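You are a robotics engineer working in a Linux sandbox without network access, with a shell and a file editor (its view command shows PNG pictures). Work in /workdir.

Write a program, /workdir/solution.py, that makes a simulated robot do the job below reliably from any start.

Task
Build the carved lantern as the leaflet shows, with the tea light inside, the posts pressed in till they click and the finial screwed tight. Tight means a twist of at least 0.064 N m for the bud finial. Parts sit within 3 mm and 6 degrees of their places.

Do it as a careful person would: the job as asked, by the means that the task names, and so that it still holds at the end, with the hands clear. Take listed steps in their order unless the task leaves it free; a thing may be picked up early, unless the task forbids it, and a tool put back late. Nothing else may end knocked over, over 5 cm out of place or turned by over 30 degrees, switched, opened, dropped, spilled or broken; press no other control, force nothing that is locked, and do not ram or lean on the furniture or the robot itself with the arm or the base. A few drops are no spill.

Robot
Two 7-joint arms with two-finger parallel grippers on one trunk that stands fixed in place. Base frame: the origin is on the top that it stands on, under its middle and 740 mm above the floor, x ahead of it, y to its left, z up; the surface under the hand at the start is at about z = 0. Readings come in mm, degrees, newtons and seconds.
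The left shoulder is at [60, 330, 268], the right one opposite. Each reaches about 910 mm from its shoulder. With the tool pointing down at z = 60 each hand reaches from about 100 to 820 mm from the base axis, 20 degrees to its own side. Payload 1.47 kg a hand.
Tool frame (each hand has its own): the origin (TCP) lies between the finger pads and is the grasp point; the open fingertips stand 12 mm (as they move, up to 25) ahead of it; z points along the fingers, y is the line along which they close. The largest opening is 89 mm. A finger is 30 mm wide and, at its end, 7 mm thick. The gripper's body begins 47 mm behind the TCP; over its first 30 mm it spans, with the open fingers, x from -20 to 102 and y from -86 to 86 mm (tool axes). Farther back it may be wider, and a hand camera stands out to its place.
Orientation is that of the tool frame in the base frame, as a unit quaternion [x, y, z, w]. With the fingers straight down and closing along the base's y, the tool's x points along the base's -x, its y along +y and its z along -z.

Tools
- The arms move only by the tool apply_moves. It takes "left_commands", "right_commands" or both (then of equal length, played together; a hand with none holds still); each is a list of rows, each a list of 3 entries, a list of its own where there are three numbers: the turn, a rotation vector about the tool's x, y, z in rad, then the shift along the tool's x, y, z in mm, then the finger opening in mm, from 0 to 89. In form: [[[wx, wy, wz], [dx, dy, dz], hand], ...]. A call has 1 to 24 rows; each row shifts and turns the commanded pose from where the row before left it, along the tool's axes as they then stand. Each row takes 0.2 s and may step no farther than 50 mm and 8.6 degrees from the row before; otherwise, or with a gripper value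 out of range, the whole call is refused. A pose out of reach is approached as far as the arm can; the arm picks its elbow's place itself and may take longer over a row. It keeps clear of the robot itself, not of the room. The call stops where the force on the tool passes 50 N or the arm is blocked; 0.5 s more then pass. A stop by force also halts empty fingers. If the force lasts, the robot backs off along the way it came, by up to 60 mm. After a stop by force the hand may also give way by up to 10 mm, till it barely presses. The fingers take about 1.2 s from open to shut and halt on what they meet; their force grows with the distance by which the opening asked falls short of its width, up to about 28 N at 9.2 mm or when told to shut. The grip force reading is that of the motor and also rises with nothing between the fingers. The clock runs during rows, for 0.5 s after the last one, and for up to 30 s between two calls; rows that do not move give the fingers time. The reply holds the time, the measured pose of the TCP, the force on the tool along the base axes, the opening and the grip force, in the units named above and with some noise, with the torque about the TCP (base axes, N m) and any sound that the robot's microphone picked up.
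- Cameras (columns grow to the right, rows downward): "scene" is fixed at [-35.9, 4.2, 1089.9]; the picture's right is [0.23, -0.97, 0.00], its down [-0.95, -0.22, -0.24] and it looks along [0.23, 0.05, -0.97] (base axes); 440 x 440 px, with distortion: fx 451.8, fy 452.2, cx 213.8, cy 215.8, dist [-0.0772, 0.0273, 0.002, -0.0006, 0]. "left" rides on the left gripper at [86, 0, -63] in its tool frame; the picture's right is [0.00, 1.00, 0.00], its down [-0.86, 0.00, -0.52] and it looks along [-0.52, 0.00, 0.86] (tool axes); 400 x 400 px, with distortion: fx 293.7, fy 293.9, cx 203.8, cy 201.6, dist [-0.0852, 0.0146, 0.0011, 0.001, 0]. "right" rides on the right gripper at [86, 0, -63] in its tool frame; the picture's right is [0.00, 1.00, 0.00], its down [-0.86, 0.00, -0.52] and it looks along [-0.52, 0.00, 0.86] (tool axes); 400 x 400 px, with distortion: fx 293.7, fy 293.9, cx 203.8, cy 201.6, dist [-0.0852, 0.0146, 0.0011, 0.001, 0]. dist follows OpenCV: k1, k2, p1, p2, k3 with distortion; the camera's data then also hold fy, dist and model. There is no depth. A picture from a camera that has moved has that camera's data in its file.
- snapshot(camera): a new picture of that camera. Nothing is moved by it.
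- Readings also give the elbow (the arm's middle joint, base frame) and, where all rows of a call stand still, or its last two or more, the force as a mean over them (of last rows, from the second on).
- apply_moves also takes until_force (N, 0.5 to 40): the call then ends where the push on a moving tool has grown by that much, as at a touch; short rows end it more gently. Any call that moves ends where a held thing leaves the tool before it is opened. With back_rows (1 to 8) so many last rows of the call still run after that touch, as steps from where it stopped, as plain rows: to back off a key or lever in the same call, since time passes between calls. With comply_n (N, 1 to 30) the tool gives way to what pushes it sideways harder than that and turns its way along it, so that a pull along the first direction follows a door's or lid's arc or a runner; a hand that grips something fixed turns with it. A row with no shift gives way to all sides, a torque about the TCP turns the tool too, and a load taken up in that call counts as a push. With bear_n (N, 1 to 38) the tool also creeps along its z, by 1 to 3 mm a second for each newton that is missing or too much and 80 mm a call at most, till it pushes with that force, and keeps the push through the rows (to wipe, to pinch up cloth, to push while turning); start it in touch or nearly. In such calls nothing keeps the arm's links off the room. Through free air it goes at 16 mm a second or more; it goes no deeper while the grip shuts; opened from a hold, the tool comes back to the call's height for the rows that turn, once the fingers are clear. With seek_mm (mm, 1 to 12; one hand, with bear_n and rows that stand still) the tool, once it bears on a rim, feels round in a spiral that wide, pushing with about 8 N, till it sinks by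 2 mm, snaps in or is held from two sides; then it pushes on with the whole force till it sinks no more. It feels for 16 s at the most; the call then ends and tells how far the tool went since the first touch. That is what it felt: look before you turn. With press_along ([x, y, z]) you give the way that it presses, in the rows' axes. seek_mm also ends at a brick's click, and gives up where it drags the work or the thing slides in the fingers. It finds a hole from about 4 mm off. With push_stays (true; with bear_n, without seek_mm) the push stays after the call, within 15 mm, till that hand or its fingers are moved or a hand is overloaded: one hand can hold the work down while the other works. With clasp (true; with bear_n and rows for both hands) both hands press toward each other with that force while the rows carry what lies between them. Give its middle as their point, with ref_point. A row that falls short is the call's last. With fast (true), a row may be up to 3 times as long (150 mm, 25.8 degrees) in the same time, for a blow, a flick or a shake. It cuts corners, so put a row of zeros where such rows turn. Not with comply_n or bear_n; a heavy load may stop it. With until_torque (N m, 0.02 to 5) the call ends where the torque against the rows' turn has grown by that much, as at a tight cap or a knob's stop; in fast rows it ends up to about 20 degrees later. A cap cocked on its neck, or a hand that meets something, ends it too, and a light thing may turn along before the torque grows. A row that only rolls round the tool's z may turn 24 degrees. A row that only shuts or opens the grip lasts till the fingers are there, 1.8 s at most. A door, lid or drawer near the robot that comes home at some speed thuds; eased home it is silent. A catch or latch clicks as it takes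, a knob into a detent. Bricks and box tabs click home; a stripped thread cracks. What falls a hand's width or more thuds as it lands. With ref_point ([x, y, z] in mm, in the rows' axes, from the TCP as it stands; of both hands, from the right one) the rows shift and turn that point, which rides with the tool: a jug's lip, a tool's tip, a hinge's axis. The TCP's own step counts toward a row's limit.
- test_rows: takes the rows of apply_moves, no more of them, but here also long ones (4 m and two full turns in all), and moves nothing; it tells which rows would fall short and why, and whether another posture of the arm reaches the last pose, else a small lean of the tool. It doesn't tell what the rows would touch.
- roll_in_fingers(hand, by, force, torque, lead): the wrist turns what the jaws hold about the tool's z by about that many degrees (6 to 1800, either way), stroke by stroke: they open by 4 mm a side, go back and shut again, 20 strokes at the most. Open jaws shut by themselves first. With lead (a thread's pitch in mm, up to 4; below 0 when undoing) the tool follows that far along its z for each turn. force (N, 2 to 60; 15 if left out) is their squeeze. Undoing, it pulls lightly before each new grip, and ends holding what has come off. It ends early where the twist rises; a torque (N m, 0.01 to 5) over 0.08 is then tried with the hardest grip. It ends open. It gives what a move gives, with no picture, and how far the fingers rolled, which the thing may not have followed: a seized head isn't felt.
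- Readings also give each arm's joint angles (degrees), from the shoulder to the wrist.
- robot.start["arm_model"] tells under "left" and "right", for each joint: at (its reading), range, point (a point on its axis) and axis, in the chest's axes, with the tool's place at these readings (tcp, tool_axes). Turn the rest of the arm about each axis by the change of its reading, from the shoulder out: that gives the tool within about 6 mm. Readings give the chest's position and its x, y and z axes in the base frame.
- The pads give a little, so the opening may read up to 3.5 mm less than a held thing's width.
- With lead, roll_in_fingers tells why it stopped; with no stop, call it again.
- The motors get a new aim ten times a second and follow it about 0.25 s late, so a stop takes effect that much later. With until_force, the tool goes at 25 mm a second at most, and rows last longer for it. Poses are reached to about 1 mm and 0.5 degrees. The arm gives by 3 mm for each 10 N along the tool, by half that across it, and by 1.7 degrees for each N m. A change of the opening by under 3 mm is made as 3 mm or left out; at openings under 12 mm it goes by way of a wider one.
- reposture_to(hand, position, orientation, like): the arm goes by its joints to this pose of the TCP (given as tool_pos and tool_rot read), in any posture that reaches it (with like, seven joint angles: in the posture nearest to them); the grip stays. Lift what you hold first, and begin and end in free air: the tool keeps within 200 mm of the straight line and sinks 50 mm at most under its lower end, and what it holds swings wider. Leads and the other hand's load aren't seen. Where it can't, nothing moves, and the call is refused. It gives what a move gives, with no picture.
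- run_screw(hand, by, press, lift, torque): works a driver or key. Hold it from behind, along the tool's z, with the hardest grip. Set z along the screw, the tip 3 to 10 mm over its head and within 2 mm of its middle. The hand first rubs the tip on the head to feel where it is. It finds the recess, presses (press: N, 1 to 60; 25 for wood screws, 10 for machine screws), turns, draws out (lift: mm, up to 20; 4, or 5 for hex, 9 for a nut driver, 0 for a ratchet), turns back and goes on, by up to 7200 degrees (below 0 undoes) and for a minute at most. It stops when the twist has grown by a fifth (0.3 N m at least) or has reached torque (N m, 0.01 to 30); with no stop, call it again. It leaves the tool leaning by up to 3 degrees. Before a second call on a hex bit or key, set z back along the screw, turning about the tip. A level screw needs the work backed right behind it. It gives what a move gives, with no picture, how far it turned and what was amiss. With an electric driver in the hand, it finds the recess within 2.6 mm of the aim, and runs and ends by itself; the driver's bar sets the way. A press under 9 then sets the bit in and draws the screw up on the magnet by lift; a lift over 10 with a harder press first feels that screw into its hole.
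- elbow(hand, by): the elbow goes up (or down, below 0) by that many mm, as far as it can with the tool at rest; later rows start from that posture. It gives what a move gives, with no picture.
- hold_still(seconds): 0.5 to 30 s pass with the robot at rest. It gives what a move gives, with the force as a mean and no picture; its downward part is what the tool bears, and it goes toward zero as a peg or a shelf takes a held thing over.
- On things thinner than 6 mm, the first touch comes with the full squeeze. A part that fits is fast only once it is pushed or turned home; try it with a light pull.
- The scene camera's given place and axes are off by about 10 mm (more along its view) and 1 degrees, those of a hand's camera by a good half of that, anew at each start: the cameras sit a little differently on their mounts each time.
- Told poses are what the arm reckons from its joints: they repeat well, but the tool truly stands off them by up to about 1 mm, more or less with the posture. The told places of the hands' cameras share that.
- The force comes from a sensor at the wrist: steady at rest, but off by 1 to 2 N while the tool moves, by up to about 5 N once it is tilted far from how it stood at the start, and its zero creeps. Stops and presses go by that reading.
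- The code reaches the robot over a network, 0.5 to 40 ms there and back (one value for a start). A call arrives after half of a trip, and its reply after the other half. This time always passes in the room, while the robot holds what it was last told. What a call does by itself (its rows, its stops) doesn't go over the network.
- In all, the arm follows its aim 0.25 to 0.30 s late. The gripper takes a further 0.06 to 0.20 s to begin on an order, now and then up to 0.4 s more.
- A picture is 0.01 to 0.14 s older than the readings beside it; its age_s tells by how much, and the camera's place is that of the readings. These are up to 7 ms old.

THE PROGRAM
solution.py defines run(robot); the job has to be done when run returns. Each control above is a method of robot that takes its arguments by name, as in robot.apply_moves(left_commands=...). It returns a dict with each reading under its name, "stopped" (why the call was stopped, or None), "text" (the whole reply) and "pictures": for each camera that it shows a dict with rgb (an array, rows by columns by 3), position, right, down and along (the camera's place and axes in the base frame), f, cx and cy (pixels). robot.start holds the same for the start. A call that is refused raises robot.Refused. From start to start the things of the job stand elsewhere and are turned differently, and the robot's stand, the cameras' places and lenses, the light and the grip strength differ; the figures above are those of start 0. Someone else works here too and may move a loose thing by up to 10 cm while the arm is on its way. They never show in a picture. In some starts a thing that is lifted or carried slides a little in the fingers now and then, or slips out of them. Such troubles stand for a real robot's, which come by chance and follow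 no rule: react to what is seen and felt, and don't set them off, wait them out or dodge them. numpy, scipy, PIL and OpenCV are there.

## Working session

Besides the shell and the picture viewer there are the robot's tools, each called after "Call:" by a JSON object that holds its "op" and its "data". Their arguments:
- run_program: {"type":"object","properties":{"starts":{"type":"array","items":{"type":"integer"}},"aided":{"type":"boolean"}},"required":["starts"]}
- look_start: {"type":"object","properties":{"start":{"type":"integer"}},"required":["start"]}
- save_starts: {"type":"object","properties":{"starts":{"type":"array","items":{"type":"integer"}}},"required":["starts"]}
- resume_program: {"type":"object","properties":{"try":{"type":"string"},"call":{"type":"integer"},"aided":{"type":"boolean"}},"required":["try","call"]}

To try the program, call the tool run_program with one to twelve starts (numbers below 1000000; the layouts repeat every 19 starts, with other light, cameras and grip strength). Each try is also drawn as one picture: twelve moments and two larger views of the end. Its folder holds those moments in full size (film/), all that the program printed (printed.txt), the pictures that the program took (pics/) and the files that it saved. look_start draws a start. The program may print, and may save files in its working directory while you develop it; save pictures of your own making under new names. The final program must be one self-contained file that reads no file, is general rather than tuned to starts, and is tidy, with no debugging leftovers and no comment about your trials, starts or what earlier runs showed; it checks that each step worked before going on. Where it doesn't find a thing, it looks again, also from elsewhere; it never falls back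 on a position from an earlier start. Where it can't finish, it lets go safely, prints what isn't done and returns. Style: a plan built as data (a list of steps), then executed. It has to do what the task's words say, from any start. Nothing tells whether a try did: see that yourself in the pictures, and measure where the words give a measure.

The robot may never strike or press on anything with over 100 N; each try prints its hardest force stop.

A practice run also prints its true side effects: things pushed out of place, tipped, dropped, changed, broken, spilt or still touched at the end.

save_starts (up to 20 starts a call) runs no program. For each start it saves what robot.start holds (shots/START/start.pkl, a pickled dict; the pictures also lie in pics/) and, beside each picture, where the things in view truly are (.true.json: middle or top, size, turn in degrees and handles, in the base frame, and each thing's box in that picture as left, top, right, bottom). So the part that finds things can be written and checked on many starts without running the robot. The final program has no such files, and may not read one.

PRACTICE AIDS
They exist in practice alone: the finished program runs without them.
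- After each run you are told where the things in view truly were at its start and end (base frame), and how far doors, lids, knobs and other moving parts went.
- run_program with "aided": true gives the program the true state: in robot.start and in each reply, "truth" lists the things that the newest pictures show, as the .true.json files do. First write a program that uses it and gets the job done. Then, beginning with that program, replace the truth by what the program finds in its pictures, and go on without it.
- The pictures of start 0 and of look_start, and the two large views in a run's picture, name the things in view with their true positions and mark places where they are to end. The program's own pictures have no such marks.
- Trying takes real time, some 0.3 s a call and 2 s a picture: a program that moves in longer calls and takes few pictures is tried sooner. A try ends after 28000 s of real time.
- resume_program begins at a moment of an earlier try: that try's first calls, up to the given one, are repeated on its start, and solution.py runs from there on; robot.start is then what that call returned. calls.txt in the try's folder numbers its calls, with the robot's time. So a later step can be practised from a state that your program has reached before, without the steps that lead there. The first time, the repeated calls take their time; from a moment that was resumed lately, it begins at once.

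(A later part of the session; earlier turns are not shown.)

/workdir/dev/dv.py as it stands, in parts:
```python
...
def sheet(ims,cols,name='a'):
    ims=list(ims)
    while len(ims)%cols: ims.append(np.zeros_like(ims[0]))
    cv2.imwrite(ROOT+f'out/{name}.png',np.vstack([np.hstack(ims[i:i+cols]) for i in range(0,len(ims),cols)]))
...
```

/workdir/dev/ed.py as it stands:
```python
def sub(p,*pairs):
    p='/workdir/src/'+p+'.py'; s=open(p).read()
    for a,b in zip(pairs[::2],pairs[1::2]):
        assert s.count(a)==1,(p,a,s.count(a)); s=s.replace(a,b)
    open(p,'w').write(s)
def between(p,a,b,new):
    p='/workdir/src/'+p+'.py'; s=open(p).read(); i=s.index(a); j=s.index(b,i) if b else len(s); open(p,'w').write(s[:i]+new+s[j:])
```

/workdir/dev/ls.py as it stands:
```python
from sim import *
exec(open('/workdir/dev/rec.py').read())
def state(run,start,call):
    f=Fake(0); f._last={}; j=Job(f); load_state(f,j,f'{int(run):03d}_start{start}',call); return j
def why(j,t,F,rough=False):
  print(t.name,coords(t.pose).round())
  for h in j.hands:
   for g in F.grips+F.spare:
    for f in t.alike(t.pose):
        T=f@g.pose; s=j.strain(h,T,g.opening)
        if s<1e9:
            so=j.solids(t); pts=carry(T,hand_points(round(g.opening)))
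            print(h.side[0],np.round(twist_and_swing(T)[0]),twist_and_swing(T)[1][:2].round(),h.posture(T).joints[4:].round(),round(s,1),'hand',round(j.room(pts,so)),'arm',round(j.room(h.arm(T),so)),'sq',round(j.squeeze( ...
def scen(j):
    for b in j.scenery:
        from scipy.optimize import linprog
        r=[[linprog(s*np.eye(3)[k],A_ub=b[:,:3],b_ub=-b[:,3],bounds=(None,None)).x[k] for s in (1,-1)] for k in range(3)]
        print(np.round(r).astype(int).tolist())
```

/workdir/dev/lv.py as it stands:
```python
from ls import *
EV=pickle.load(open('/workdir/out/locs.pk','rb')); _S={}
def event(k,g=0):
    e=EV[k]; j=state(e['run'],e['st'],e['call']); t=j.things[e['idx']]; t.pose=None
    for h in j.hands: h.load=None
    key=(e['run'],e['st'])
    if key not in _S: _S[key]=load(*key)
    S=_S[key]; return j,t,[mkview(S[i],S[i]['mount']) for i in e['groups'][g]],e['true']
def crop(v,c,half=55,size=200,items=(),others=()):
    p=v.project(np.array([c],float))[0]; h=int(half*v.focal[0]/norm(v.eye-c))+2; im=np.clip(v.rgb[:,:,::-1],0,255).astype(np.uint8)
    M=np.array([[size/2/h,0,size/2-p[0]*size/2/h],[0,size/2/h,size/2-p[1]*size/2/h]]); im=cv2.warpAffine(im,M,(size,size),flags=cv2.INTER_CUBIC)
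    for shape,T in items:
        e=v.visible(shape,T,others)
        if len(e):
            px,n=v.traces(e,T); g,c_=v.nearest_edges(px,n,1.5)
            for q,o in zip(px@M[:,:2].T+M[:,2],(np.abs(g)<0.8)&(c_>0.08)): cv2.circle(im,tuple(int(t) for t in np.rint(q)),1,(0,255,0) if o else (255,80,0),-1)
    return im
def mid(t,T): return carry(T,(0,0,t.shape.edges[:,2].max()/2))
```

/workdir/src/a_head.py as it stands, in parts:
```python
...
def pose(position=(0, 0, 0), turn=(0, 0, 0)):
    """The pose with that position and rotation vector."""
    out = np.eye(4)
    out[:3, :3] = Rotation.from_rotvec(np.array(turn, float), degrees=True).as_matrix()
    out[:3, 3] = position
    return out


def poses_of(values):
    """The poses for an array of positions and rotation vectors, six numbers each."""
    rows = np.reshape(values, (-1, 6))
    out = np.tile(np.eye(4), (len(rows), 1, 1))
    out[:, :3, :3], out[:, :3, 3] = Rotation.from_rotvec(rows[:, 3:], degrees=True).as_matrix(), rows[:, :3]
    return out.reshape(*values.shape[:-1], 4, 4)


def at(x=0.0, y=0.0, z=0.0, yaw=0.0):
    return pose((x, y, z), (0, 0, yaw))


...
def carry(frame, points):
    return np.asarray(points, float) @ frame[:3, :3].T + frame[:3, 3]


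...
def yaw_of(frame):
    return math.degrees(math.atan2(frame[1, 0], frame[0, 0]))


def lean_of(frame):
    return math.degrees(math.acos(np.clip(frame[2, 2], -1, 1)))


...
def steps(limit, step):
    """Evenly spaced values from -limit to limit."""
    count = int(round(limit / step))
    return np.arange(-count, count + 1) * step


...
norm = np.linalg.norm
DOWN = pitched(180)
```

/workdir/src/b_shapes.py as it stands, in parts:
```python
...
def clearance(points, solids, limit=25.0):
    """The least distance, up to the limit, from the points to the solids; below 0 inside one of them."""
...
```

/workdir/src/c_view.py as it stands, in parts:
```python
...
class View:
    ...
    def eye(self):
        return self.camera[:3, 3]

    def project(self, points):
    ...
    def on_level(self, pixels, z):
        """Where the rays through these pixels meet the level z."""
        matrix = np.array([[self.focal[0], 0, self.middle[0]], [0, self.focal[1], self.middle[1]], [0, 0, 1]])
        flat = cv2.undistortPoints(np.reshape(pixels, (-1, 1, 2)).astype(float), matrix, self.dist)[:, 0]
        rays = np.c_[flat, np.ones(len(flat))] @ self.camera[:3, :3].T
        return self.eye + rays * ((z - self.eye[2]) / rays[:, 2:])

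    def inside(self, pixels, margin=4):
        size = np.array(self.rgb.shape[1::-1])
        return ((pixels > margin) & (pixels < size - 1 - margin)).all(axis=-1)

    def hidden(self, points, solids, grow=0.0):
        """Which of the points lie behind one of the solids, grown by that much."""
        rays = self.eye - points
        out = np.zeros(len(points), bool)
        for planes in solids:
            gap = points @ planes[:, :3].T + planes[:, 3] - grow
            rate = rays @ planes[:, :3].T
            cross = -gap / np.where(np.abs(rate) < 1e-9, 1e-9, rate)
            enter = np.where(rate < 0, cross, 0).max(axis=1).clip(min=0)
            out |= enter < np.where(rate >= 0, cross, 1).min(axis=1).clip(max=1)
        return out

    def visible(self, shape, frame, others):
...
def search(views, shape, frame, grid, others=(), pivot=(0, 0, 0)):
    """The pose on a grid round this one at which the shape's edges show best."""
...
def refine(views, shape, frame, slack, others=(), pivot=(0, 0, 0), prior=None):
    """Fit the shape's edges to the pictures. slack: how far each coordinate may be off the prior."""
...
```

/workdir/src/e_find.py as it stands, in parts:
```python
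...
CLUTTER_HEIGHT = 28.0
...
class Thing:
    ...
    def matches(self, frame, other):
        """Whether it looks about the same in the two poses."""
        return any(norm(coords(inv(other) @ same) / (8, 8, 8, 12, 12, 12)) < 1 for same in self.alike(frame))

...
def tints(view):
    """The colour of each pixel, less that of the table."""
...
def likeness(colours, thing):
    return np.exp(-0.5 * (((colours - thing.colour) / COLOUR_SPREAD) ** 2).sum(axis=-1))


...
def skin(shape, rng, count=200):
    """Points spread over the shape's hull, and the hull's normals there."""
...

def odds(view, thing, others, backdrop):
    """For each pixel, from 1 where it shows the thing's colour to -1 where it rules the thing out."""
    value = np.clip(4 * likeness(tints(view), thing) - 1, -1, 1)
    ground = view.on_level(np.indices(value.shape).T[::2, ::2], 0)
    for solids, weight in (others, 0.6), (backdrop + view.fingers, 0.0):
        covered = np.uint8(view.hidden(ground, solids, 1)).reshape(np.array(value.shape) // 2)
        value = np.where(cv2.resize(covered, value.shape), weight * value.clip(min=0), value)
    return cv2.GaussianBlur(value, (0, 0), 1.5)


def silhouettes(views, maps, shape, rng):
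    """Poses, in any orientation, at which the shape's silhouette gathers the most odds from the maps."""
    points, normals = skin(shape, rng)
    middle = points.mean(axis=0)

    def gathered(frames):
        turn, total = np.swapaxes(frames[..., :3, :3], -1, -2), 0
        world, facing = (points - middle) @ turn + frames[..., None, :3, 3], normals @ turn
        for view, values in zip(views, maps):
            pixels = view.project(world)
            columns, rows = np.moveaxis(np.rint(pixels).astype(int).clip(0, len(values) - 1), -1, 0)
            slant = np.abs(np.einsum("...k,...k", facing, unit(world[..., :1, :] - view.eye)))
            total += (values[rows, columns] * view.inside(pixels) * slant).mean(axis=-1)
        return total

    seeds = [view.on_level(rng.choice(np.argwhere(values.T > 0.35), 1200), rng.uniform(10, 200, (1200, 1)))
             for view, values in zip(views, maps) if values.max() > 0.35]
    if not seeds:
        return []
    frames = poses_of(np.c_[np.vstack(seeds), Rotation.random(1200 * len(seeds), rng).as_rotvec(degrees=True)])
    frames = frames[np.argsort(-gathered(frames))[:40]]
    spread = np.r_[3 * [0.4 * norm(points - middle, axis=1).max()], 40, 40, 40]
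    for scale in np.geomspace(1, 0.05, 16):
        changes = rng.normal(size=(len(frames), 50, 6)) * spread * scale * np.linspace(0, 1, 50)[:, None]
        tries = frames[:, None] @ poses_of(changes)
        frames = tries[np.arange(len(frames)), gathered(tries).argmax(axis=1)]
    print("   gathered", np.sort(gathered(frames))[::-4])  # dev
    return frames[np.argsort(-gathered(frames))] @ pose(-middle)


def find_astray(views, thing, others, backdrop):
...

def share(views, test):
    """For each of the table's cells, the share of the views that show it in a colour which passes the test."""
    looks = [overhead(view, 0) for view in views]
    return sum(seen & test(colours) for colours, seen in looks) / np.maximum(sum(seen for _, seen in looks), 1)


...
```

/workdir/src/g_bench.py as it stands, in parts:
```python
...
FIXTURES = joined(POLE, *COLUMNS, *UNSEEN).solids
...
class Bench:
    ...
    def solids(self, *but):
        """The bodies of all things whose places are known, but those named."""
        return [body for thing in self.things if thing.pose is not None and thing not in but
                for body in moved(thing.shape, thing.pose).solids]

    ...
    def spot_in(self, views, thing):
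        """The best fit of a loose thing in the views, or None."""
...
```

View /workdir/out/a.png

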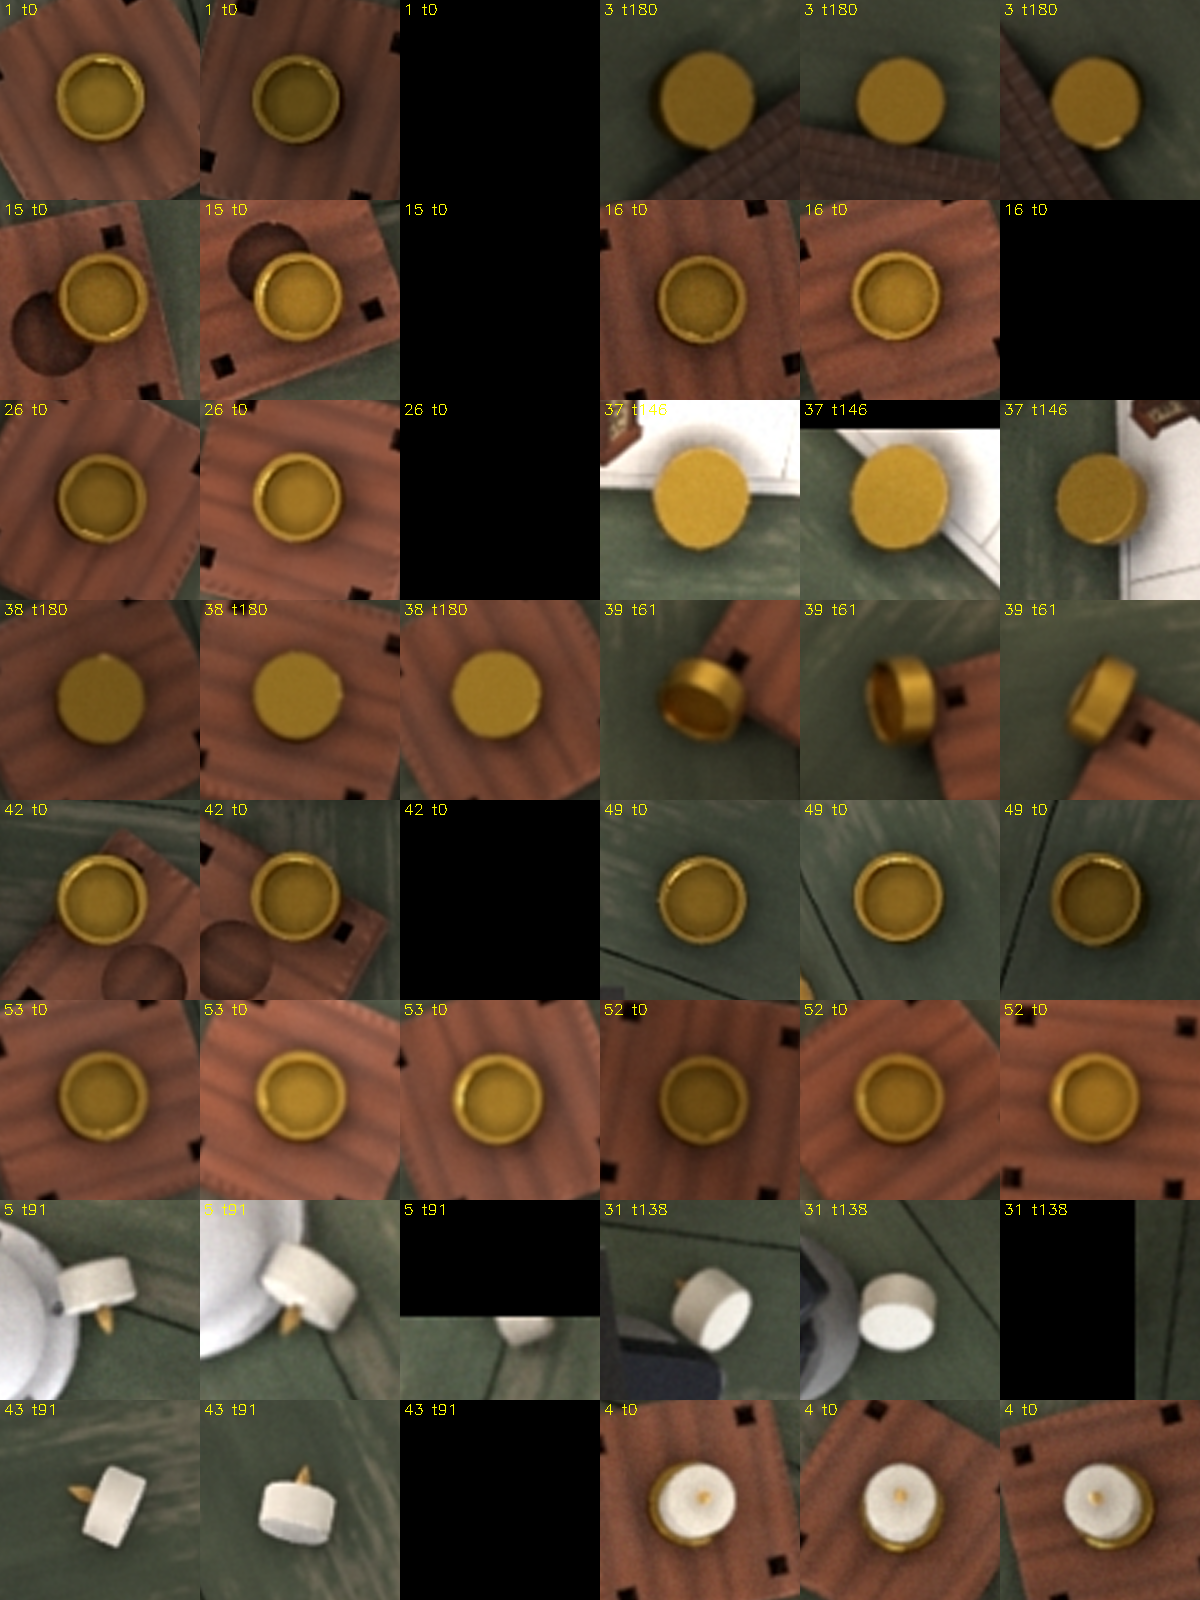

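```bash
cd /workdir/dev; python3 - <<'EOF' 2>&1 | cut -c1-170
from lv import *
for k in (1,49,53,42,12):
    j,t,V,tr=event(k); print('==',k,t.name,tr['centre'],tr['tilt'])
    for v in V:
        p=v.project(np.array([tr['centre']]))[0].astype(int); c=tints(v)[p[1]-6:p[1]+7,p[0]-6:p[0]+7].reshape(-1,3); print('  col',np.median(c,0),t.colour, np.median(likeness(c,t)).round(2))
    f=j.spot_in(V,t); print(f and (mid(t,f.pose),lean_of(f.pose),f.score,f.count))
EOF
```

```text
numpy/_core/fromnumeric.py:3860: RuntimeWarning: Mean of empty slice.
  return _methods._mean(a, axis=axis, dtype=dtype,
numpy/_core/_methods.py:136: RuntimeWarning: invalid value encountered in d
  ret = um.true_divide(
numpy/_core/_methods.py:144: RuntimeWarning: invalid value encountered in s
  ret = ret.dtype.type(ret / rcount)
== 1 cup [180.0, 128.0, 29.0] 0
  col [ 0.36 -0.87  0.26] (0.36, -0.92, 0.1) 0.89
  col [ 0.34 -0.88  0.19] (0.36, -0.92, 0.1) 0.94
flat []
   gathered [0.5  0.5  0.49 0.49 0.49 0.49 0.49 0.49 0.49 0.48]
   astray [176. 129.   6.] 24 -> [176. 129.   6.] 24 0.0 0 -13
   astray [176. 128.   6.] 28 -> [180. 130.  10.] 20 1.0 21 -13
   astray [176. 129.  11.] 25 -> [180. 125.  23.] 15 0.76 160 -13
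   astray [177. 126.  16.] 33 -> [180. 132.  21.] 20 0.86 98 -13
   astray [180. 131.  10.] 44 -> [177. 132.  22.] 26 0.74 100 -13
   astray [181. 131.  11.] 42 -> [171. 133.  12.] 37 0.75 51 -13
   astray [179. 132.  11.] 29 -> [176. 127.  23.] 19 0.84 128 -13
   astray [180. 131.  13.] 47 -> [174. 131.  21.] 32 0.71 101 -13
   astray [178. 131.  16.] 39 -> [171. 126.  19.] 37 0.85 104 -13
   astray [178. 132.  -1.] 142 -> [178. 132.  -1.] 142 0.0 0 -22
None
== 49 cup [145.0, 29.0, 9.0] 0
  col [ 0.34 -0.86  0.2 ] (0.36, -0.92, 0.1) 0.9
  col [ 0.35 -0.87  0.19] (0.36, -0.92, 0.1) 0.93
  col [ 0.35 -0.91  0.09] (0.36, -0.92, 0.1) 0.97
flat []
   gathered [0.88 0.87 0.87 0.85 0.85 0.84 0.83 0.81 0.8  0.79]
   astray [146.  24.  -2.] 56 -> [145.  27.   4.] 36 0.59 196 -18
   astray [149.  24.   0.] 121 -> [145.  30.   6.] 137 0.58 156 -16
   astray [149.  25.   2.] 123 -> [146.  28.   9.] 142 0.63 176 -12
   astray [147.  24.   3.] 52 -> [145.  28.   9.] 37 0.63 220 -13
   astray [148.  22.   6.] 60 -> [145.  28.  12.] 42 0.57 218 -11
   astray [148.  24.   3.] 117 -> [145.  28.   8.] 136 0.7 192 -15
   astray [148.  25.   1.] 62 -> [146.  28.   8.] 42 0.6 210 -15
   astray [147.  23.   1.] 115 -> [145.  28.   7.] 135 0.67 180 -15
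   astray [146.  26. -10.] 64 -> [145.  29.   6.] 48 0.55 194 -18
   astray [147.  26.   2.] 59 -> [146.  28.  10.] 40 0.6 218 -13
None
== 53 cup [232.0, -10.0, 29.0] 0
  col [ 0.35 -0.86  0.18] (0.36, -0.92, 0.1) 0.9
  col [ 0.35 -0.83  0.25] (0.36, -0.92, 0.1) 0.8
  col [ 0.35 -0.85  0.25] (0.36, -0.92, 0.1) 0.87
flat []
   gathered [0.78 0.78 0.78 0.77 0.77 0.77 0.77 0.76 0.76 0.76]
   astray [232. -12.  19.] 29 -> [231.  -7.  26.] 17 0.78 242 -13
   astray [229. -12.  19.] 31 -> [234. -15.  25.] 25 0.68 181 -13
   astray [229. -10.  18.] 35 -> [231. -15.  24.] 21 0.71 197 -13
   astray [230. -13.  18.] 33 -> [234. -13.  26.] 20 0.77 221 -13
   astray [230.  -8.  19.] 30 -> [228. -13.  24.] 18 0.84 235 -13
   astray [233. -11.  19.] 26 -> [231.  -9.  28.] 15 0.63 197 -13
   astray [230. -10.  19.] 28 -> [232. -14.  26.] 16 0.8 225 -13
   astray [232. -11.  21.] 29 -> [231. -11.  29.] 8 0.83 246 -10
   astray [231.  -9.  18.] 154 -> [231.  -7.  25.] 163 0.76 164 -13
   astray [232.  -9.  21.] 157 -> [234.  -7.  23.] 162 0.83 157 -13
None
== 42 cup [282.0, -84.0, 35.0] 0
  col [ 0.35 -0.85  0.3 ] (0.36, -0.92, 0.1) 0.82
  col [ 0.36 -0.89  0.23] (0.36, -0.92, 0.1) 0.94
flat []
   gathered [0.48 0.48 0.47 0.47 0.47 0.47 0.46 0.46 0.46 0.45]
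   astray [279. -90.  24.] 22 -> [283. -85.  31.] 11 0.73 164 -9
   astray [278. -89.  19.] 148 -> [277. -85.  28.] 160 0.6 116 -12
   astray [276. -88.  26.] 33 -> [280. -82.  32.] 17 0.6 141 -11
   astray [277. -86.  19.] 39 -> [279. -85.  24.] 26 0.62 136 -13
   astray [278. -90.  28.] 22 -> [282. -85.  32.] 13 0.73 155 -9
   astray [277. -87.  25.] 31 -> [283. -87.  29.] 20 0.77 176 -13
   astray [275. -86.  22.] 38 -> [281. -88.  20.] 26 0.69 102 -13
   astray [277. -90.  27.] 158 -> [281. -84.  34.] 172 0.83 176 -2
   astray [277. -89.  16.] 159 -> [277. -81.  27.] 161 0.71 124 -13
   astray [280. -89.  22.] 147 -> [281. -83.  23.] 160 0.59 95 -13
(array([280.78, -83.95,  35.1 ]), 171.94338476898966, np.float64(0.8341232227488151), 176)
== 12 roof [270.0, 90.0, 187.0] 0
  col [ 0.34  0.03 -0.38] (0.34, 0.07, -0.35) 0.94
  col [ 0.37  0.03 -0.39] (0.34, 0.07, -0.35) 0.9
  col [nan nan nan] (0.34, 0.07, -0.35) nan
flat []
   gathered [1.46 1.45 1.44 1.43 1.43 1.42 1.4  1.38 1.38 1.37]
   astray [287.  97.  38.] 170 -> [284. 101.  32.] 170 0.25 101 -12
   astray [293. 101.  23.] 160 -> [293.  95.  20.] 159 0.23 89 -22
   astray [297. 107.  11.] 166 -> [292. 110.  11.] 169 0.28 95 -33
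   astray [283. 100.  27.] 163 -> [274. 104.  23.] 165 0.34 130 -20
   astray [269.  89.  60.] 173 -> [272.  97.  60.] 168 0.3 145 -5
   astray [294.  99.  33.] 172 -> [293.  99.  33.] 167 0.28 104 -10
   astray [295. 110.   5.] 166 -> [289. 111.   2.] 167 0.32 99 -41
   astray [272.  86.  88.] 171 -> [267.  92.  94.] 172 0.32 163 -4
   astray [271.  92.  77.] 177 -> [271.  94.  84.] 172 0.32 166 -6
   astray [297. 111.  25.] 166 -> [291. 111.  31.] 167 0.27 108 -13
None
```

```bash
cd /workdir/runs; for e in "021_start7 158" "021_start9 158" "026_start15 453" "029_start25 220" "029_start29 202" "029_start29 532" "029_start29 691" "029_start54 680" "030_start58 580"; do set -- $e; echo "== $1"; awk -v n=$2 '$1+0>=n-7 && $1+0<=n && $3!="" && $2 ~ /^t/ {print}' $1/log.txt | sed -E 's/ F\[[^]]*\] T\[[^]]*\]//; s/ J\[[^]]*\] el[0-9]+//' | cut -c1-150; done
```

```text
== 021_start7
152 t167.5 apply l [409.9  61.1  77.5] y135.0 [ 0.15 -0.06] w64.7 g0.0 J7 -1.4 el548  
153 t169.9 apply l [410.3  61.5  30.4] y135.0 [ 0.19 -0.17] w64.7 g0.1 J7 4.9 el532 {'until_force': 5} 
155 t171.9 apply l [409.8  61.5  31.2] y135.0 [ 0. -0.] w47.3 g20.5 J7 5.2 el533  
156 t173.4 apply l [410.2  61.6  56.1] y135.0 [-0.11 -0.04] w36.1 g0.6 J7 2.1 el542  ['stopped in row 4 (left hand): the held thing left the tool; the
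157 test every row is in reach
158 t176.3 apply l [243.9  19.6 214.3] y118.7 [-0.26 -0.02] w0.0 g15.5 J7 -16.9 el549  
== 021_start9
151 t164.8 apply r [129.  -80.   30.5] y-90.1 [-0.  0.] w64.8 g0.1 J7 -32.0 el561 {'until_force': 5} 
153 t166.8 apply r [129.  -79.6  30.9] y-90.1 [-0.  0.] w48.0 g22.8 J7 -31.9 el561  
154 t168.2 apply r [129.5 -80.   56. ] y-90.1 [-0.    0.16] w48.0 g22.4 J7 -33.1 el553  
155 test every row is in reach
156 t169.6 apply r [139.6 -66.7 213.4] y-93.6 [0.15 0.33] w28.5 g1.5 J7 -30.9 el511  ['stopped in row 5 (right hand): the held thing left the tool; th
157 test every row is in reach
158 t172.7 apply r [294.9  64.  213.8] y-164.4 [-0.11  0.02] w0.0 g12.9 J7 42.5 el562  
== 026_start15
446 t652.5 apply l [264.2 416.  131.8] y-158.7 [  0.04 -15.33] w54.8 g0.0  
448 t653.3 apply l [263.6 414.6 124.2] y-158.7 [ -0.14 -15.06] w54.8 g0.1  
449 t656.0 apply l [250.9 409.9  74.2] y-158.7 [ -0.12 -14.95] w54.8 g0.0 {'until_force': 5} 
451 t657.5 apply l [250.8 409.9  73.9] y-158.3 [ -0.06 -14.96] w23.5 g23.8  
452 t658.8 apply l [251.3 410.4  99.2] y-158.3 [ -0.06 -14.96] w23.5 g24.0  
453 t661.0 apply l [320.6 332.3 259.3] y-153.2 [ -0.14 -14.96] w0.0 g18.6  ['heard: thud', 'stopped in row 8 (left hand): the held thing left the tool
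== 029_start25
214 t314.7 apply r [ 357.1 -530.7   30.8] y-151.6 [ -0.09 -30.12] w28.8 g28.0  
215 t316.0 apply r [ 357.3 -530.3   55.5] y-151.6 [ -0.09 -30.12] w28.8 g28.1  
216 t318.6 apply r [ 382.1 -522.7  214.8] y-179.7 [ -0.15 -12.74] w28.8 g27.4  
217 t320.7 apply r [ 432.5 -500.9  214.8] y123.9 [-0.5  21.29] w28.8 g27.7  
218 t322.9 apply r [ 481.1 -470.4  214.9] y66.9 [-0.51 55.63] w28.8 g27.5  
219 t323.6 apply r [ 488.2 -466.1  214.8] y59.8 [-0.32 59.86] w28.8 g27.9  
220 t325.1 apply r [ 488.6 -465.8   73.5] y59.9 [-0.43 60.09] w0.0 g11.5  ['heard: thud', 'stopped in row 5 (right hand): the held thing left the tool
== 029_start29
196 t301.3 apply r [439.8 -80.7  31.1] y-19.8 [ -0.08 -29.89] w28.8 g28.1  
197 t302.6 apply r [439.3 -80.9  55.7] y-19.8 [ -0.08 -29.89] w28.8 g28.0  
198 t305.3 apply r [450.  -36.4 214.7] y-49.0 [  0.13 -14.97] w28.8 g27.8  
199 t307.4 apply r [458.1  59.3 215.3] y-107.8 [ 0.07 15.31] w28.8 g27.6  
200 t309.7 apply r [447.  162.3 214.1] y-165.4 [-0.02 45.32] w28.8 g27.2  
201 t311.1 apply r [434.8 213.8 214.3] y165.0 [-0.29 60.13] w28.8 g27.7  
202 t312.8 apply r [433.3 214.1  80.9] y165.0 [ 0.09 60.02] w0.0 g20.6  ['heard: thud', 'stopped in row 5 (right hand): the held thing left the tool; 
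== 029_start29
525 t845.2 apply l [ 227.5 -317.6   88.7] y169.1 [  0.03 -14.89] w58.4 g0.0  
527 t846.0 apply l [ 225.3 -318.2   80. ] y169.0 [  0.05 -14.89] w58.4 g0.0  
528 t848.7 apply l [ 212.3 -315.1   29.3] y169.0 [  0.05 -14.89] w58.4 g0.1 {'until_force': 5} 
530 t850.4 apply l [ 212.  -315.2   29.2] y169.0 [  0.05 -14.89] w28.8 g27.6  
531 t851.9 apply l [ 211.2 -317.    56.8] y169.0 [  0.14 -14.65] w30.0 g0.1  
532 t852.8 apply l [ 211.4 -314.1   73.9] y169.0 [  0.16 -14.88] w0.0 g20.4  ['stopped in row 1 (left hand): the held thing left the tool; the command
== 029_start29
684 t1111.8 apply l [510.2 329.   95.1] y179.9 [ 0.11 -0.11] w55.2 g0.1  
686 t1112.6 apply l [509.6 329.9  86.3] y-180.0 [ 0.11 -0.11] w55.2 g0.0  
687 t1115.2 apply l [510.1 329.6  34.2] y-180.0 [ 0.11 -0.  ] w55.2 g0.0 {'until_force': 5} 
689 t1116.9 apply l [510.1 329.4  34.4] y-180.0 [0.23 0.46] w28.4 g28.1  
690 t1119.0 apply l [510.6 329.8  59.7] y-180.0 [0.23 0.46] w28.4 g28.8  
691 t1121.5 apply l [489.7 247.5 293.9] y168.4 [-0.16  0.44] w0.0 g7.8  ['heard: thud', 'stopped in row 8 (left hand): the held thing left the tool; t
== 029_start54
673 t1051.4 apply l [-215.8  785.2  332.8] y-61.0 [-0.24  1.32] w0.0 g21.7  
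674 t1052.4 apply l [-286.5  743.5  330.7] y-50.1 [-0.05  0.1 ] w0.0 g21.3  
675 t1053.9 apply l [-287.7  743.5  330.6] y-50.1 [-0.15  0.06] w0.0 g22.0  
676 t1057.1 repos l [-287.6  744.2  330. ] y-50.1 [-0.06 -0.15] w0.0 g21.5 {'position': [-287.1053092307312, 743.6639992842481, 330.0], 'orientation':
677 t1058.1 apply l [-286.5  744.   329.9] y-50.1 [-0.1  -0.05] w0.0 g21.6  
678 t1062.4 apply r [ -55.2 -797.4  397.1] y76.3 [0.15 3.53] w23.1 g27.6  
679 t1064.8 apply r [ 204.6 -707.9  398.6] y111.7 [-0.16  8.2 ] w23.1 g27.7  
680 t1067.0 apply r [ 330.6 -513.9  398.9] y146.7 [-0.07 13.04] w0.0 g22.9  ['heard: thud', 'stopped in row 8 (right hand): the held thing left the to
== 030_start58
574 t930.8 apply r [301.3 307.9 124.9] y-136.9 [0.15 0.06] w54.8 g0.1  
575 t933.5 apply r [301.4 307.5  70.9] y-137.0 [0.26 0.02] w54.8 g0.1 {'until_force': 5} 
577 t935.1 apply r [301.5 307.1  70.9] y-137.2 [-0.11  0.04] w23.5 g21.0  
578 t936.5 apply r [301.4 307.6  96.6] y-137.2 [-0.11  0.04] w23.5 g21.2  
579 t938.8 apply r [279.8 137.2 253.9] y-122.8 [-0.21 -0.15] w21.6 g1.0  
580 t939.3 apply r [278.3 128.8 254.4] y-121.8 [-0.16 -0.04] w0.0 g15.3  ['stopped in row 1 (right hand): the held thing left the tool; the commanded 
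```

```bash
cd /workdir/dev; python3 - <<'EOF'
from ed import *
sub('c_view','''    def hidden(self, points, solids, grow=0.0):
        """Which of the points lie behind one of the solids, grown by that much."""
        rays = self.eye - points
        out = np.zeros(len(points), bool)
''','''    def depth(self, points, solids, grow=0.0):
        """The share of each point's way to the eye that lies behind or in the solids, grown by that much."""
        rays = self.eye - points
        out = np.zeros(len(points))
''','''            out |= enter < np.where(rate >= 0, cross, 1).min(axis=1).clip(max=1)
        return out
''','''            leave = np.where(rate >= 0, cross, 1).min(axis=1).clip(max=1)
            out = np.maximum(out, leave * (enter < leave))
        return out

    def hidden(self, points, solids, grow=0.0):
        return self.depth(points, solids, grow) > 0
''')
between('e_find','def odds(','def share(','''def odds(view, thing, others, backdrop):
    """Two maps of the picture: the odds, from 1 to -1, that it shows the thing, and the height of what is known there."""
    value = np.clip(4 * likeness(tints(view), thing) - 1, -1, 1)
    ground = view.on_level(np.indices(value.shape).T[::2, ::2], 0)
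    known, vague = (cv2.resize(view.depth(ground, solids).reshape(np.array(value.shape) // 2), value.shape,
                               interpolation=cv2.INTER_NEAREST) for solids in (others + view.fingers, backdrop))
    value = np.minimum(value, np.select([vague > 0, known > 0], [0.1, 0.6], 1))
    return cv2.GaussianBlur(value, (0, 0), 1.0), known * view.eye[2]


def silhouettes(views, maps, shape, rng):
    """Poses, in any orientation, at which the shape's silhouette gathers the most odds from the maps."""
    points, normals = skin(shape, rng)
    middle = points.mean(axis=0)

    def gathered(frames):
        turn, total = np.swapaxes(frames[..., :3, :3], -1, -2), 0
        world, facing = (points - middle) @ turn + frames[..., None, :3, 3], normals @ turn
        for view, (values, levels) in zip(views, maps):
            pixels, ray = view.project(world), view.eye - frames[..., None, :3, 3]
            columns, rows = np.moveaxis(np.rint(pixels).astype(int).clip(0, len(values) - 1), -1, 0)
            area = np.einsum("...k,...k", facing, ray / norm(ray, axis=-1, keepdims=True) ** 3).clip(min=0)
            shown = view.inside(pixels) & (world[..., 2] > levels[rows, columns] - 2)
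            total += (values[rows, columns] * shown * area).sum(axis=-1)
        return total

    seeds = [view.on_level(rng.choice(np.argwhere(values.T > 0.35), 1200), rng.uniform(10, 200, (1200, 1)))
             for view, (values, _) in zip(views, maps) if values.max() > 0.35]
    if not seeds:
        return []
    frames = poses_of(np.c_[np.vstack(seeds), Rotation.random(1200 * len(seeds), rng).as_rotvec(degrees=True)])
    frames = frames[np.argsort(-gathered(frames))[:40]]
    spread = np.r_[3 * [0.4 * norm(points - middle, axis=1).max()], 40, 40, 40]
    for scale in np.geomspace(1, 0.05, 16):
        changes = rng.normal(size=(len(frames), 50, 6)) * spread * scale * np.linspace(0, 1, 50)[:, None]
        tries = frames[:, None] @ poses_of(changes)
        frames = tries[np.arange(len(frames)), gathered(tries).argmax(axis=1)]
    print("   gathered", 1e4 * np.sort(gathered(frames))[::-4])  # dev
    return frames[np.argsort(-gathered(frames))] @ pose(-middle)


def find_astray(views, thing, others, backdrop):
    """The best fit of a thing that may lie anyhow, on the table or on something else; or None."""
    maps, shape = [odds(view, thing, others, backdrop) for view in views], thing.shape
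    middle, size = shape.edges[:, :3].mean(axis=0), norm(np.ptp(shape.edges[:, :3], axis=0))
    turns = bool(thing.symmetry)

    def fitted(start, tips):
        tilts = steps(min(16, 900 / size), min(8, 450 / size))
        grid = (steps(6, 3), steps(6, 3), steps(6, 3) if tips else steps(21, 3), *2 * [tilts if tips else 0], tilts if turns else 0)
        fit = refine(views, shape, search(views, shape, start, grid, others, middle),
                     (5, 5, 5, 6 * tips, 6 * tips, 6 * turns), others, middle)
        points = carry(fit.pose, shape.edges[:, :3])
        gap = min(clearance(points, others, 40), points[:, 2].min())
        print("   astray", carry(start, middle).round(), round(lean_of(start)), "->", carry(fit.pose, middle).round(), round(lean_of(fit.pose)), round(fit.score, 2), fit.count, round(gap))  # dev
        return fit._replace(count=fit.count * (-15 < gap < CLUTTER_HEIGHT) * (0.85 if tips else 1))

    starts, level = [], []
    for start in silhouettes(views, maps, shape, np.random.default_rng(0)):
        if len(starts) < 8 and not any(thing.matches(start, other) for other in starts):
            starts.append(start)
    for start, flip in itertools.product(starts, (np.eye(4), DOWN)):
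        guess = at(*carry(start, middle), yaw_of(start)) @ flip @ pose(-middle)
        if not any(thing.matches(guess, other) for other in level):
            level.append(guess)
    return max([fitted(start, True) for start in starts] + [fitted(start, False) for start in level], key=merit, default=None)


def merit(fit):
    return fit.score ** 2 * fit.count * (fit.score > 0.45)


''')
EOF
cat > a5.py <<'EOF'
from lv import *
import io,contextlib
ks=list(map(int,sys.argv[2:])) or range(len(EV)); verbose=sys.argv[1]=='v'
for k in ks:
    g=1 if k in (5,18,31,37,46,51) else 0
    j,t,V,tr=event(k,g); t0=time.time()
    with contextlib.redirect_stdout(sys.stdout if verbose else io.StringIO()): f=j.spot_in(V,t)
    if f: err=norm(mid(t,f.pose)-tr['centre']); de=lean_of(f.pose)-tr['tilt']
    print(k,t.name,tr['centre'],tr['tilt'],'->',f and f"{err:.1f}mm {de:.0f}deg s{f.score:.2f} n{f.count:.0f}",f'{time.time()-t0:.0f}s','' if f and err<(6 if tr['tilt']%90>2 else 3) and abs(de)<7 else '<<<<<',flush=True)
EOF
python3 a5.py v 1 49 12 39 | cut -c1-120
```

```text
flat []
   gathered [1.94 1.86 1.74 1.65 1.61 1.59 1.56 1.55 1.52 1.45]
   astray [177. 123.  20.] 23 -> [175. 131.  14.] 16 0.85 52 -13
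   astray [183. 133.  20.] 26 -> [179. 127.  28.] 5 0.93 187 -10
   astray [181. 133.  20.] 26 -> [180. 127.  29.] 4 0.95 195 -8
   astray [179. 132.  19.] 19 -> [181. 125.  24.] 13 0.82 174 -13
   astray [176. 125.  18.] 16 -> [181. 130.  26.] 16 0.88 156 -13
   astray [173. 128.  20.] 32 -> [184. 125.  22.] 23 0.79 127 -13
   astray [185. 123.  21.] 39 -> [180. 130.  22.] 29 0.8 120 -13
   astray [176. 120.  18.] 143 -> [181. 130.  17.] 155 0.8 47 -13
   astray [177. 123.  20.] 0 -> [180. 127.  30.] 0 0.97 199 -6
   astray [177. 123.  20.] 180 -> [180. 127.  29.] 180 1.0 144 -5
   astray [183. 133.  20.] 0 -> [180. 127.  30.] 0 0.97 203 -5
   astray [183. 133.  20.] 180 -> [180. 127.  29.] 180 1.0 146 -5
   astray [185. 123.  21.] 0 -> [180. 127.  30.] 0 0.97 194 -6
   astray [185. 123.  21.] 180 -> [180. 127.  29.] 180 1.0 140 -5
1 cup [180.0, 128.0, 29.0] 0 -> 0.9mm 0deg s0.97 n203 4s 
flat []
   gathered [4.13 3.98 3.78 3.73 3.7  3.65 3.63 3.58 3.43 3.22]
   astray [148.  22.   6.] 46 -> [146.  29.   9.] 25 0.68 229 -10
   astray [146.  22.  -0.] 39 -> [146.  28.   2.] 21 0.65 214 -16
   astray [147.  22.   6.] 51 -> [145.  30.   7.] 29 0.57 193 -13
   astray [150.  28.   5.] 58 -> [146.  28.  11.] 43 0.64 225 -13
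   astray [146.  24.   9.] 61 -> [146.  28.  14.] 46 0.55 199 -10
   astray [152.  28.   0.] 53 -> [145.  29.   7.] 39 0.59 206 -16
   astray [144.  23.   4.] 55 -> [145.  28.  10.] 39 0.62 225 -13
   astray [146.  23.  -6.] 25 -> [146.  27.   0.] 7 0.69 198 -12
   astray [148.  22.   6.] 0 -> [146.  29.   9.] 0 0.87 249 -7
   astray [148.  22.   6.] 180 -> [146.  29.   8.] 180 0.88 189 -7
   astray [152.  28.   0.] 0 -> [145.  29.   8.] 0 0.88 254 -7
   astray [152.  28.   0.] 180 -> [146.  29.   8.] 180 0.87 188 -7
   astray [146.  23.  -6.] 0 -> [146.  29.   9.] 0 0.86 246 -6
   astray [146.  23.  -6.] 180 -> [146.  29.   8.] 180 0.86 187 -6
49 cup [145.0, 29.0, 9.0] 0 -> 1.8mm 0deg s0.88 n254 7s 
flat []
   gathered [12.92 12.79 12.53 12.43 11.77 11.7  11.61 11.42 11.16 10.71]
   astray [269.  91. 178.] 3 -> [270.  90. 181.] 0 0.79 464 0
   astray [258.  83. 178.] 15 -> [262.  87. 181.] 9 0.45 264 -4
   astray [264.  83. 187.] 20 -> [266.  82. 193.] 18 0.42 222 -1
   astray [273.  92. 179.] 8 -> [270.  90. 181.] 0 0.78 456 0
   astray [269.  91. 135.] 178 -> [270.  90. 136.] 180 0.54 348 -4
   astray [258.  80. 181.] 13 -> [262.  83. 186.] 11 0.33 185 -3
   astray [269.  89. 136.] 167 -> [270.  90. 136.] 179 0.54 352 -4
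   astray [269.  70. 168.] 10 -> [273.  67. 162.] 14 0.25 134 -6
   astray [269.  91. 178.] 0 -> [270.  90. 181.] 0 0.8 467 0
   astray [269.  91. 178.] 180 -> [265.  85. 155.] 180 0.32 206 -6
   astray [258.  83. 178.] 0 -> [262.  88. 181.] 0 0.48 287 0
   astray [258.  83. 178.] 180 -> [262.  82. 165.] 180 0.29 185 -7
   astray [264.  83. 187.] 0 -> [270.  90. 181.] 0 0.8 469 0
   astray [264.  83. 187.] 180 -> [262.  82. 164.] 180 0.3 192 -7
   astray [269.  91. 135.] 0 -> [270.  91. 157.] 0 0.35 187 -3
   astray [269.  91. 135.] 180 -> [270.  90. 136.] 180 0.54 350 -4
   astray [258.  80. 181.] 0 -> [263.  84. 189.] 0 0.27 158 8
   astray [258.  80. 181.] 180 -> [263.  78. 159.] 180 0.24 151 -6
   astray [269.  70. 168.] 0 -> [275.  74. 183.] 0 0.31 190 2
   astray [269.  70. 168.] 180 -> [273.  66. 146.] 180 0.27 179 -3
12 roof [270.0, 90.0, 187.0] 0 -> 0.6mm 0deg s0.80 n469 20s 
flat []
   gathered [0.73 0.64 0.53 0.47 0.43 0.38 0.32 0.3  0.22 0.15]
   astray [352.  44.   9.] 99 -> [360.  47.   8.] 112 0.42 117 -17
   astray [344.  43.   5.] 113 -> [353.  48.   8.] 126 0.44 109 -16
   astray [349.  43.   7.] 80 -> [352.  44.  20.] 92 0.38 111 -6
   astray [344.  45.  -1.] 96 -> [335.  43.  -3.] 98 0.55 26 -28
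   astray [350.  42.   4.] 75 -> [353.  49.   8.] 62 0.46 140 -18
   astray [341.  41.   0.] 82 -> [341.  40.  -6.] 92 0.38 37 -30
   astray [351.  48.  15.] 98 -> [354.  48.  22.] 80 0.47 155 -3
   astray [343.  45.  -1.] 104 -> [340.  38.  -7.] 98 0.43 25 -32
   astray [352.  44.   9.] 0 -> [357.  47.   6.] 0 0.47 111 -13
   astray [352.  44.   9.] 180 -> [357.  47.   3.] 180 0.5 89 -13
   astray [344.  43.   5.] 0 -> [352.  45.  18.] 0 0.49 160 -12
   astray [344.  43.   5.] 180 -> [352.  45.  13.] 180 0.6 104 -12
39 cup [358.0, 51.0, 25.0] 61 -> 11.6mm -61deg s0.49 n160 6s <<<<<
```

```bash
cd /workdir/dev; cat > a6.py <<'EOF'
from lv import *
ims=[]
for k in map(int,sys.argv[1:]):
    j,t,V,tr=event(k,1 if k in (5,18,31,37,46,51) else 0)
    for v in (V+V)[:2]:
        half=norm(np.ptp(t.shape.edges[:,:3],axis=0))*0.7
        ims.append(crop(v,tr['centre'],half)); keep=v.rgb
        val,lev=odds(v,t,j.solids(t),j.scenery+FIXTURES); v.rgb=np.dstack([127+127*val]*3); ims.append(crop(v,tr['centre'],half)); v.rgb=keep
        p=v.project(np.array([tr['centre']]))[0].astype(int)
sheet(ims,8)
EOF
python3 a6.py 49 39 37 1 31 43 36 12 20 48 6 50
```

```text
(no output)
```

View /workdir/out/a.png

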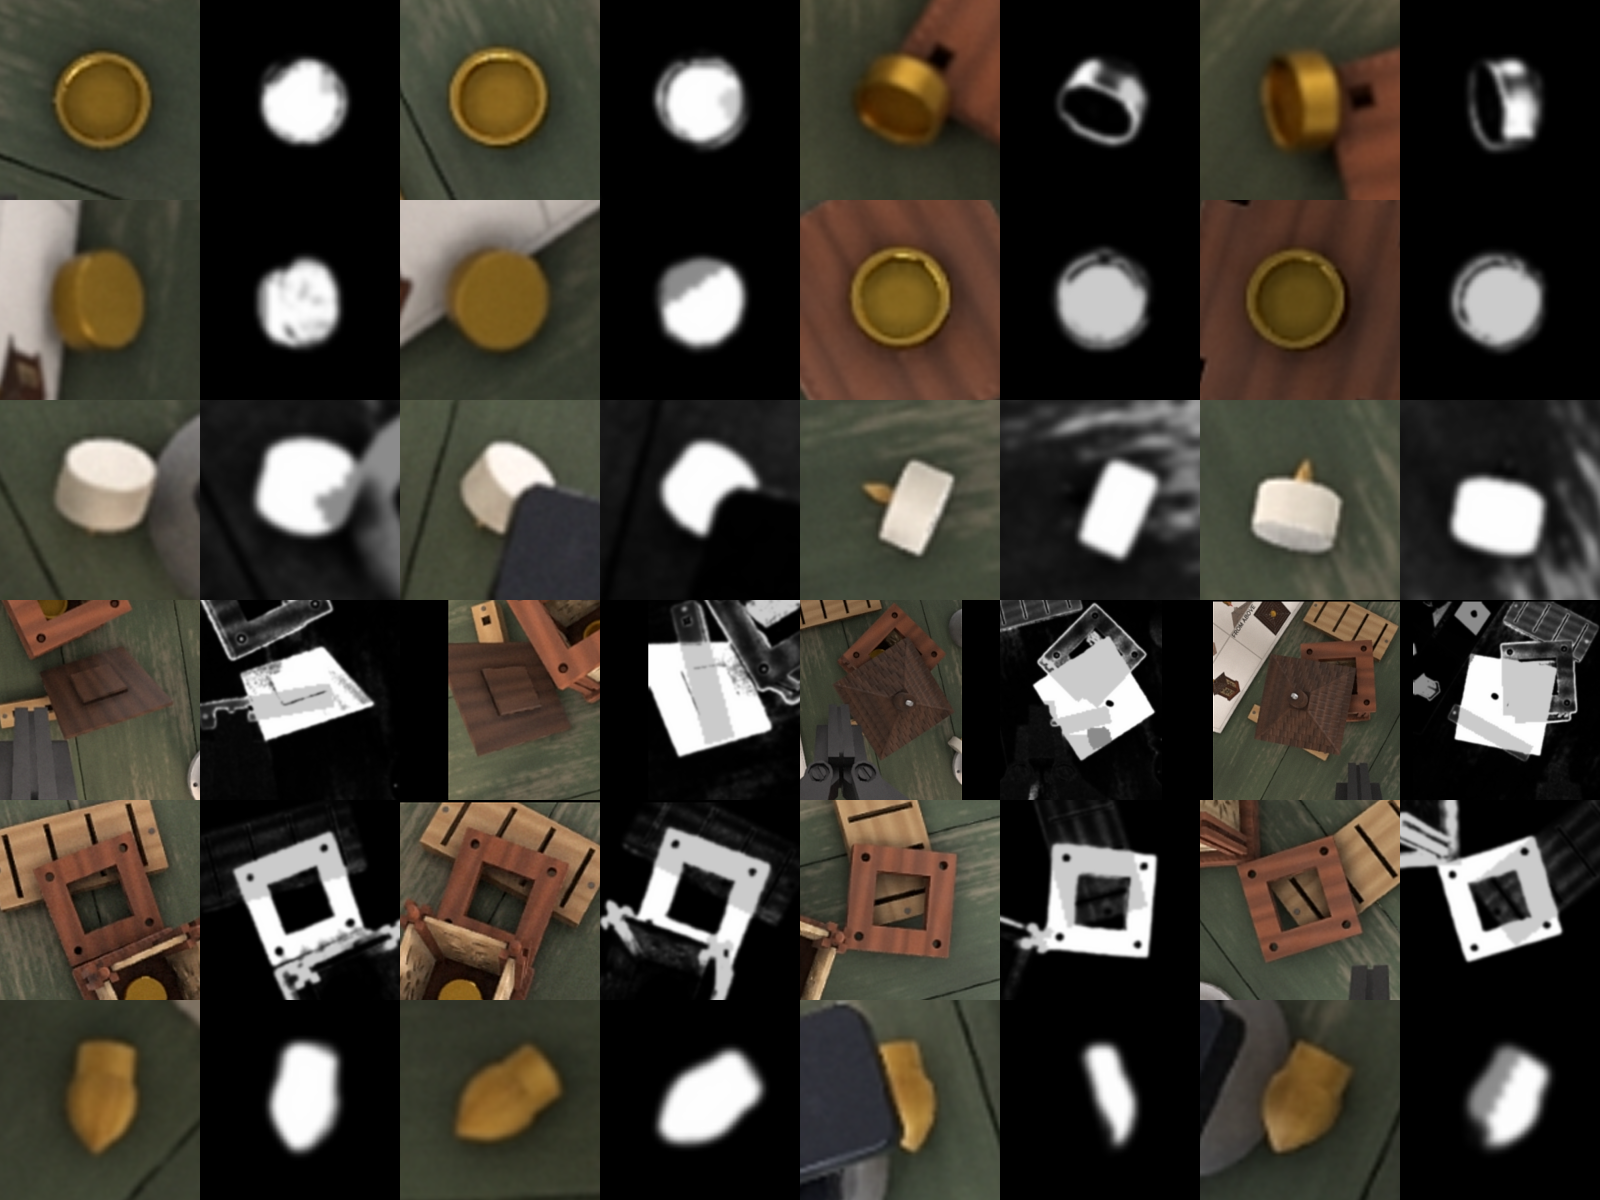

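```bash
cd /workdir/dev; python3 - <<'EOF'
from lv import *
for k in (39,37,49,1):
    j,t,V,tr=event(k,1 if k==37 else 0)
    for v in V[:2]:
        p=v.project(np.array([tr['centre']]))[0].astype(int); r=int(20*v.focal[0]/norm(v.eye-tr['centre'])); yy,xx=np.mgrid[-r:r+1,-r:r+1]; m=yy**2+xx**2<r*r
        c=tints(v)[p[1]+yy[m],p[0]+xx[m]]; c=c[c[:,1]<-0.35]; print(k,np.percentile(c,(3,25,50,75,97),axis=0).T.round(2).tolist())
EOF
cat a4.py
```

```text
39 [[0.28, 0.32, 0.45, 0.5, 0.6], [-1.72, -1.46, -1.25, -0.76, -0.58], [-0.65, -0.44, -0.33, 0.2, 0.74]]
39 [[0.29, 0.33, 0.38, 0.54, 0.63], [-1.67, -1.35, -0.85, -0.75, -0.46], [-0.76, -0.45, -0.09, 0.36, 0.71]]
37 [[0.3, 0.31, 0.31, 0.32, 0.36], [-0.92, -0.8, -0.78, -0.77, -0.72], [0.22, 0.35, 0.39, 0.41, 0.52]]
37 [[0.32, 0.33, 0.33, 0.33, 0.34], [-0.87, -0.84, -0.83, -0.82, -0.75], [0.31, 0.33, 0.34, 0.35, 0.37]]
49 [[0.28, 0.33, 0.34, 0.35, 0.37], [-1.14, -0.9, -0.87, -0.85, -0.56], [-0.07, 0.04, 0.13, 0.2, 0.46]]
49 [[0.34, 0.35, 0.35, 0.36, 0.43], [-1.43, -0.93, -0.89, -0.87, -0.84], [-0.25, -0.01, 0.08, 0.18, 0.22]]
1 [[0.35, 0.35, 0.36, 0.36, 0.41], [-1.25, -0.91, -0.89, -0.87, -0.84], [-0.21, 0.07, 0.17, 0.26, 0.28]]
1 [[0.34, 0.34, 0.35, 0.35, 0.41], [-1.32, -0.95, -0.91, -0.88, -0.85], [-0.23, 0.01, 0.1, 0.19, 0.21]]
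from ls import *
import io,contextlib
for st in map(int,sys.argv[2:]):
    run=int(sys.argv[1]); c=min(int(f.split('_')[-1][:-3]) for f in glob.glob(f'/workdir/runs/{run:03d}_start{st}/state_*.pk'))
    j=state(run,st,c); S=[p for p in load(run,st) if p['call']<=c]; M={h.side:h.mount for h in j.hands}
    V=[mkview(p,M[p['cam']]) for p in S[:8]]; out=[]; t0=time.time()
    with contextlib.redirect_stdout(io.StringIO()):
        for t in (j.base,j.frame,j.roof,j.cup,j.light,j.finial):
            p=find(V,t,t.rests[:1],j.solids(t)); out.append(None if p is None else round(norm(p[:3,3]-t.pose[:3,3]),1))
    b,sp=scenery(V,j.solids()+FIXTURES)
    print(st,*out,len(b),len(j.scenery),len(sp),len(j.spots),round(time.time()-t0))
```

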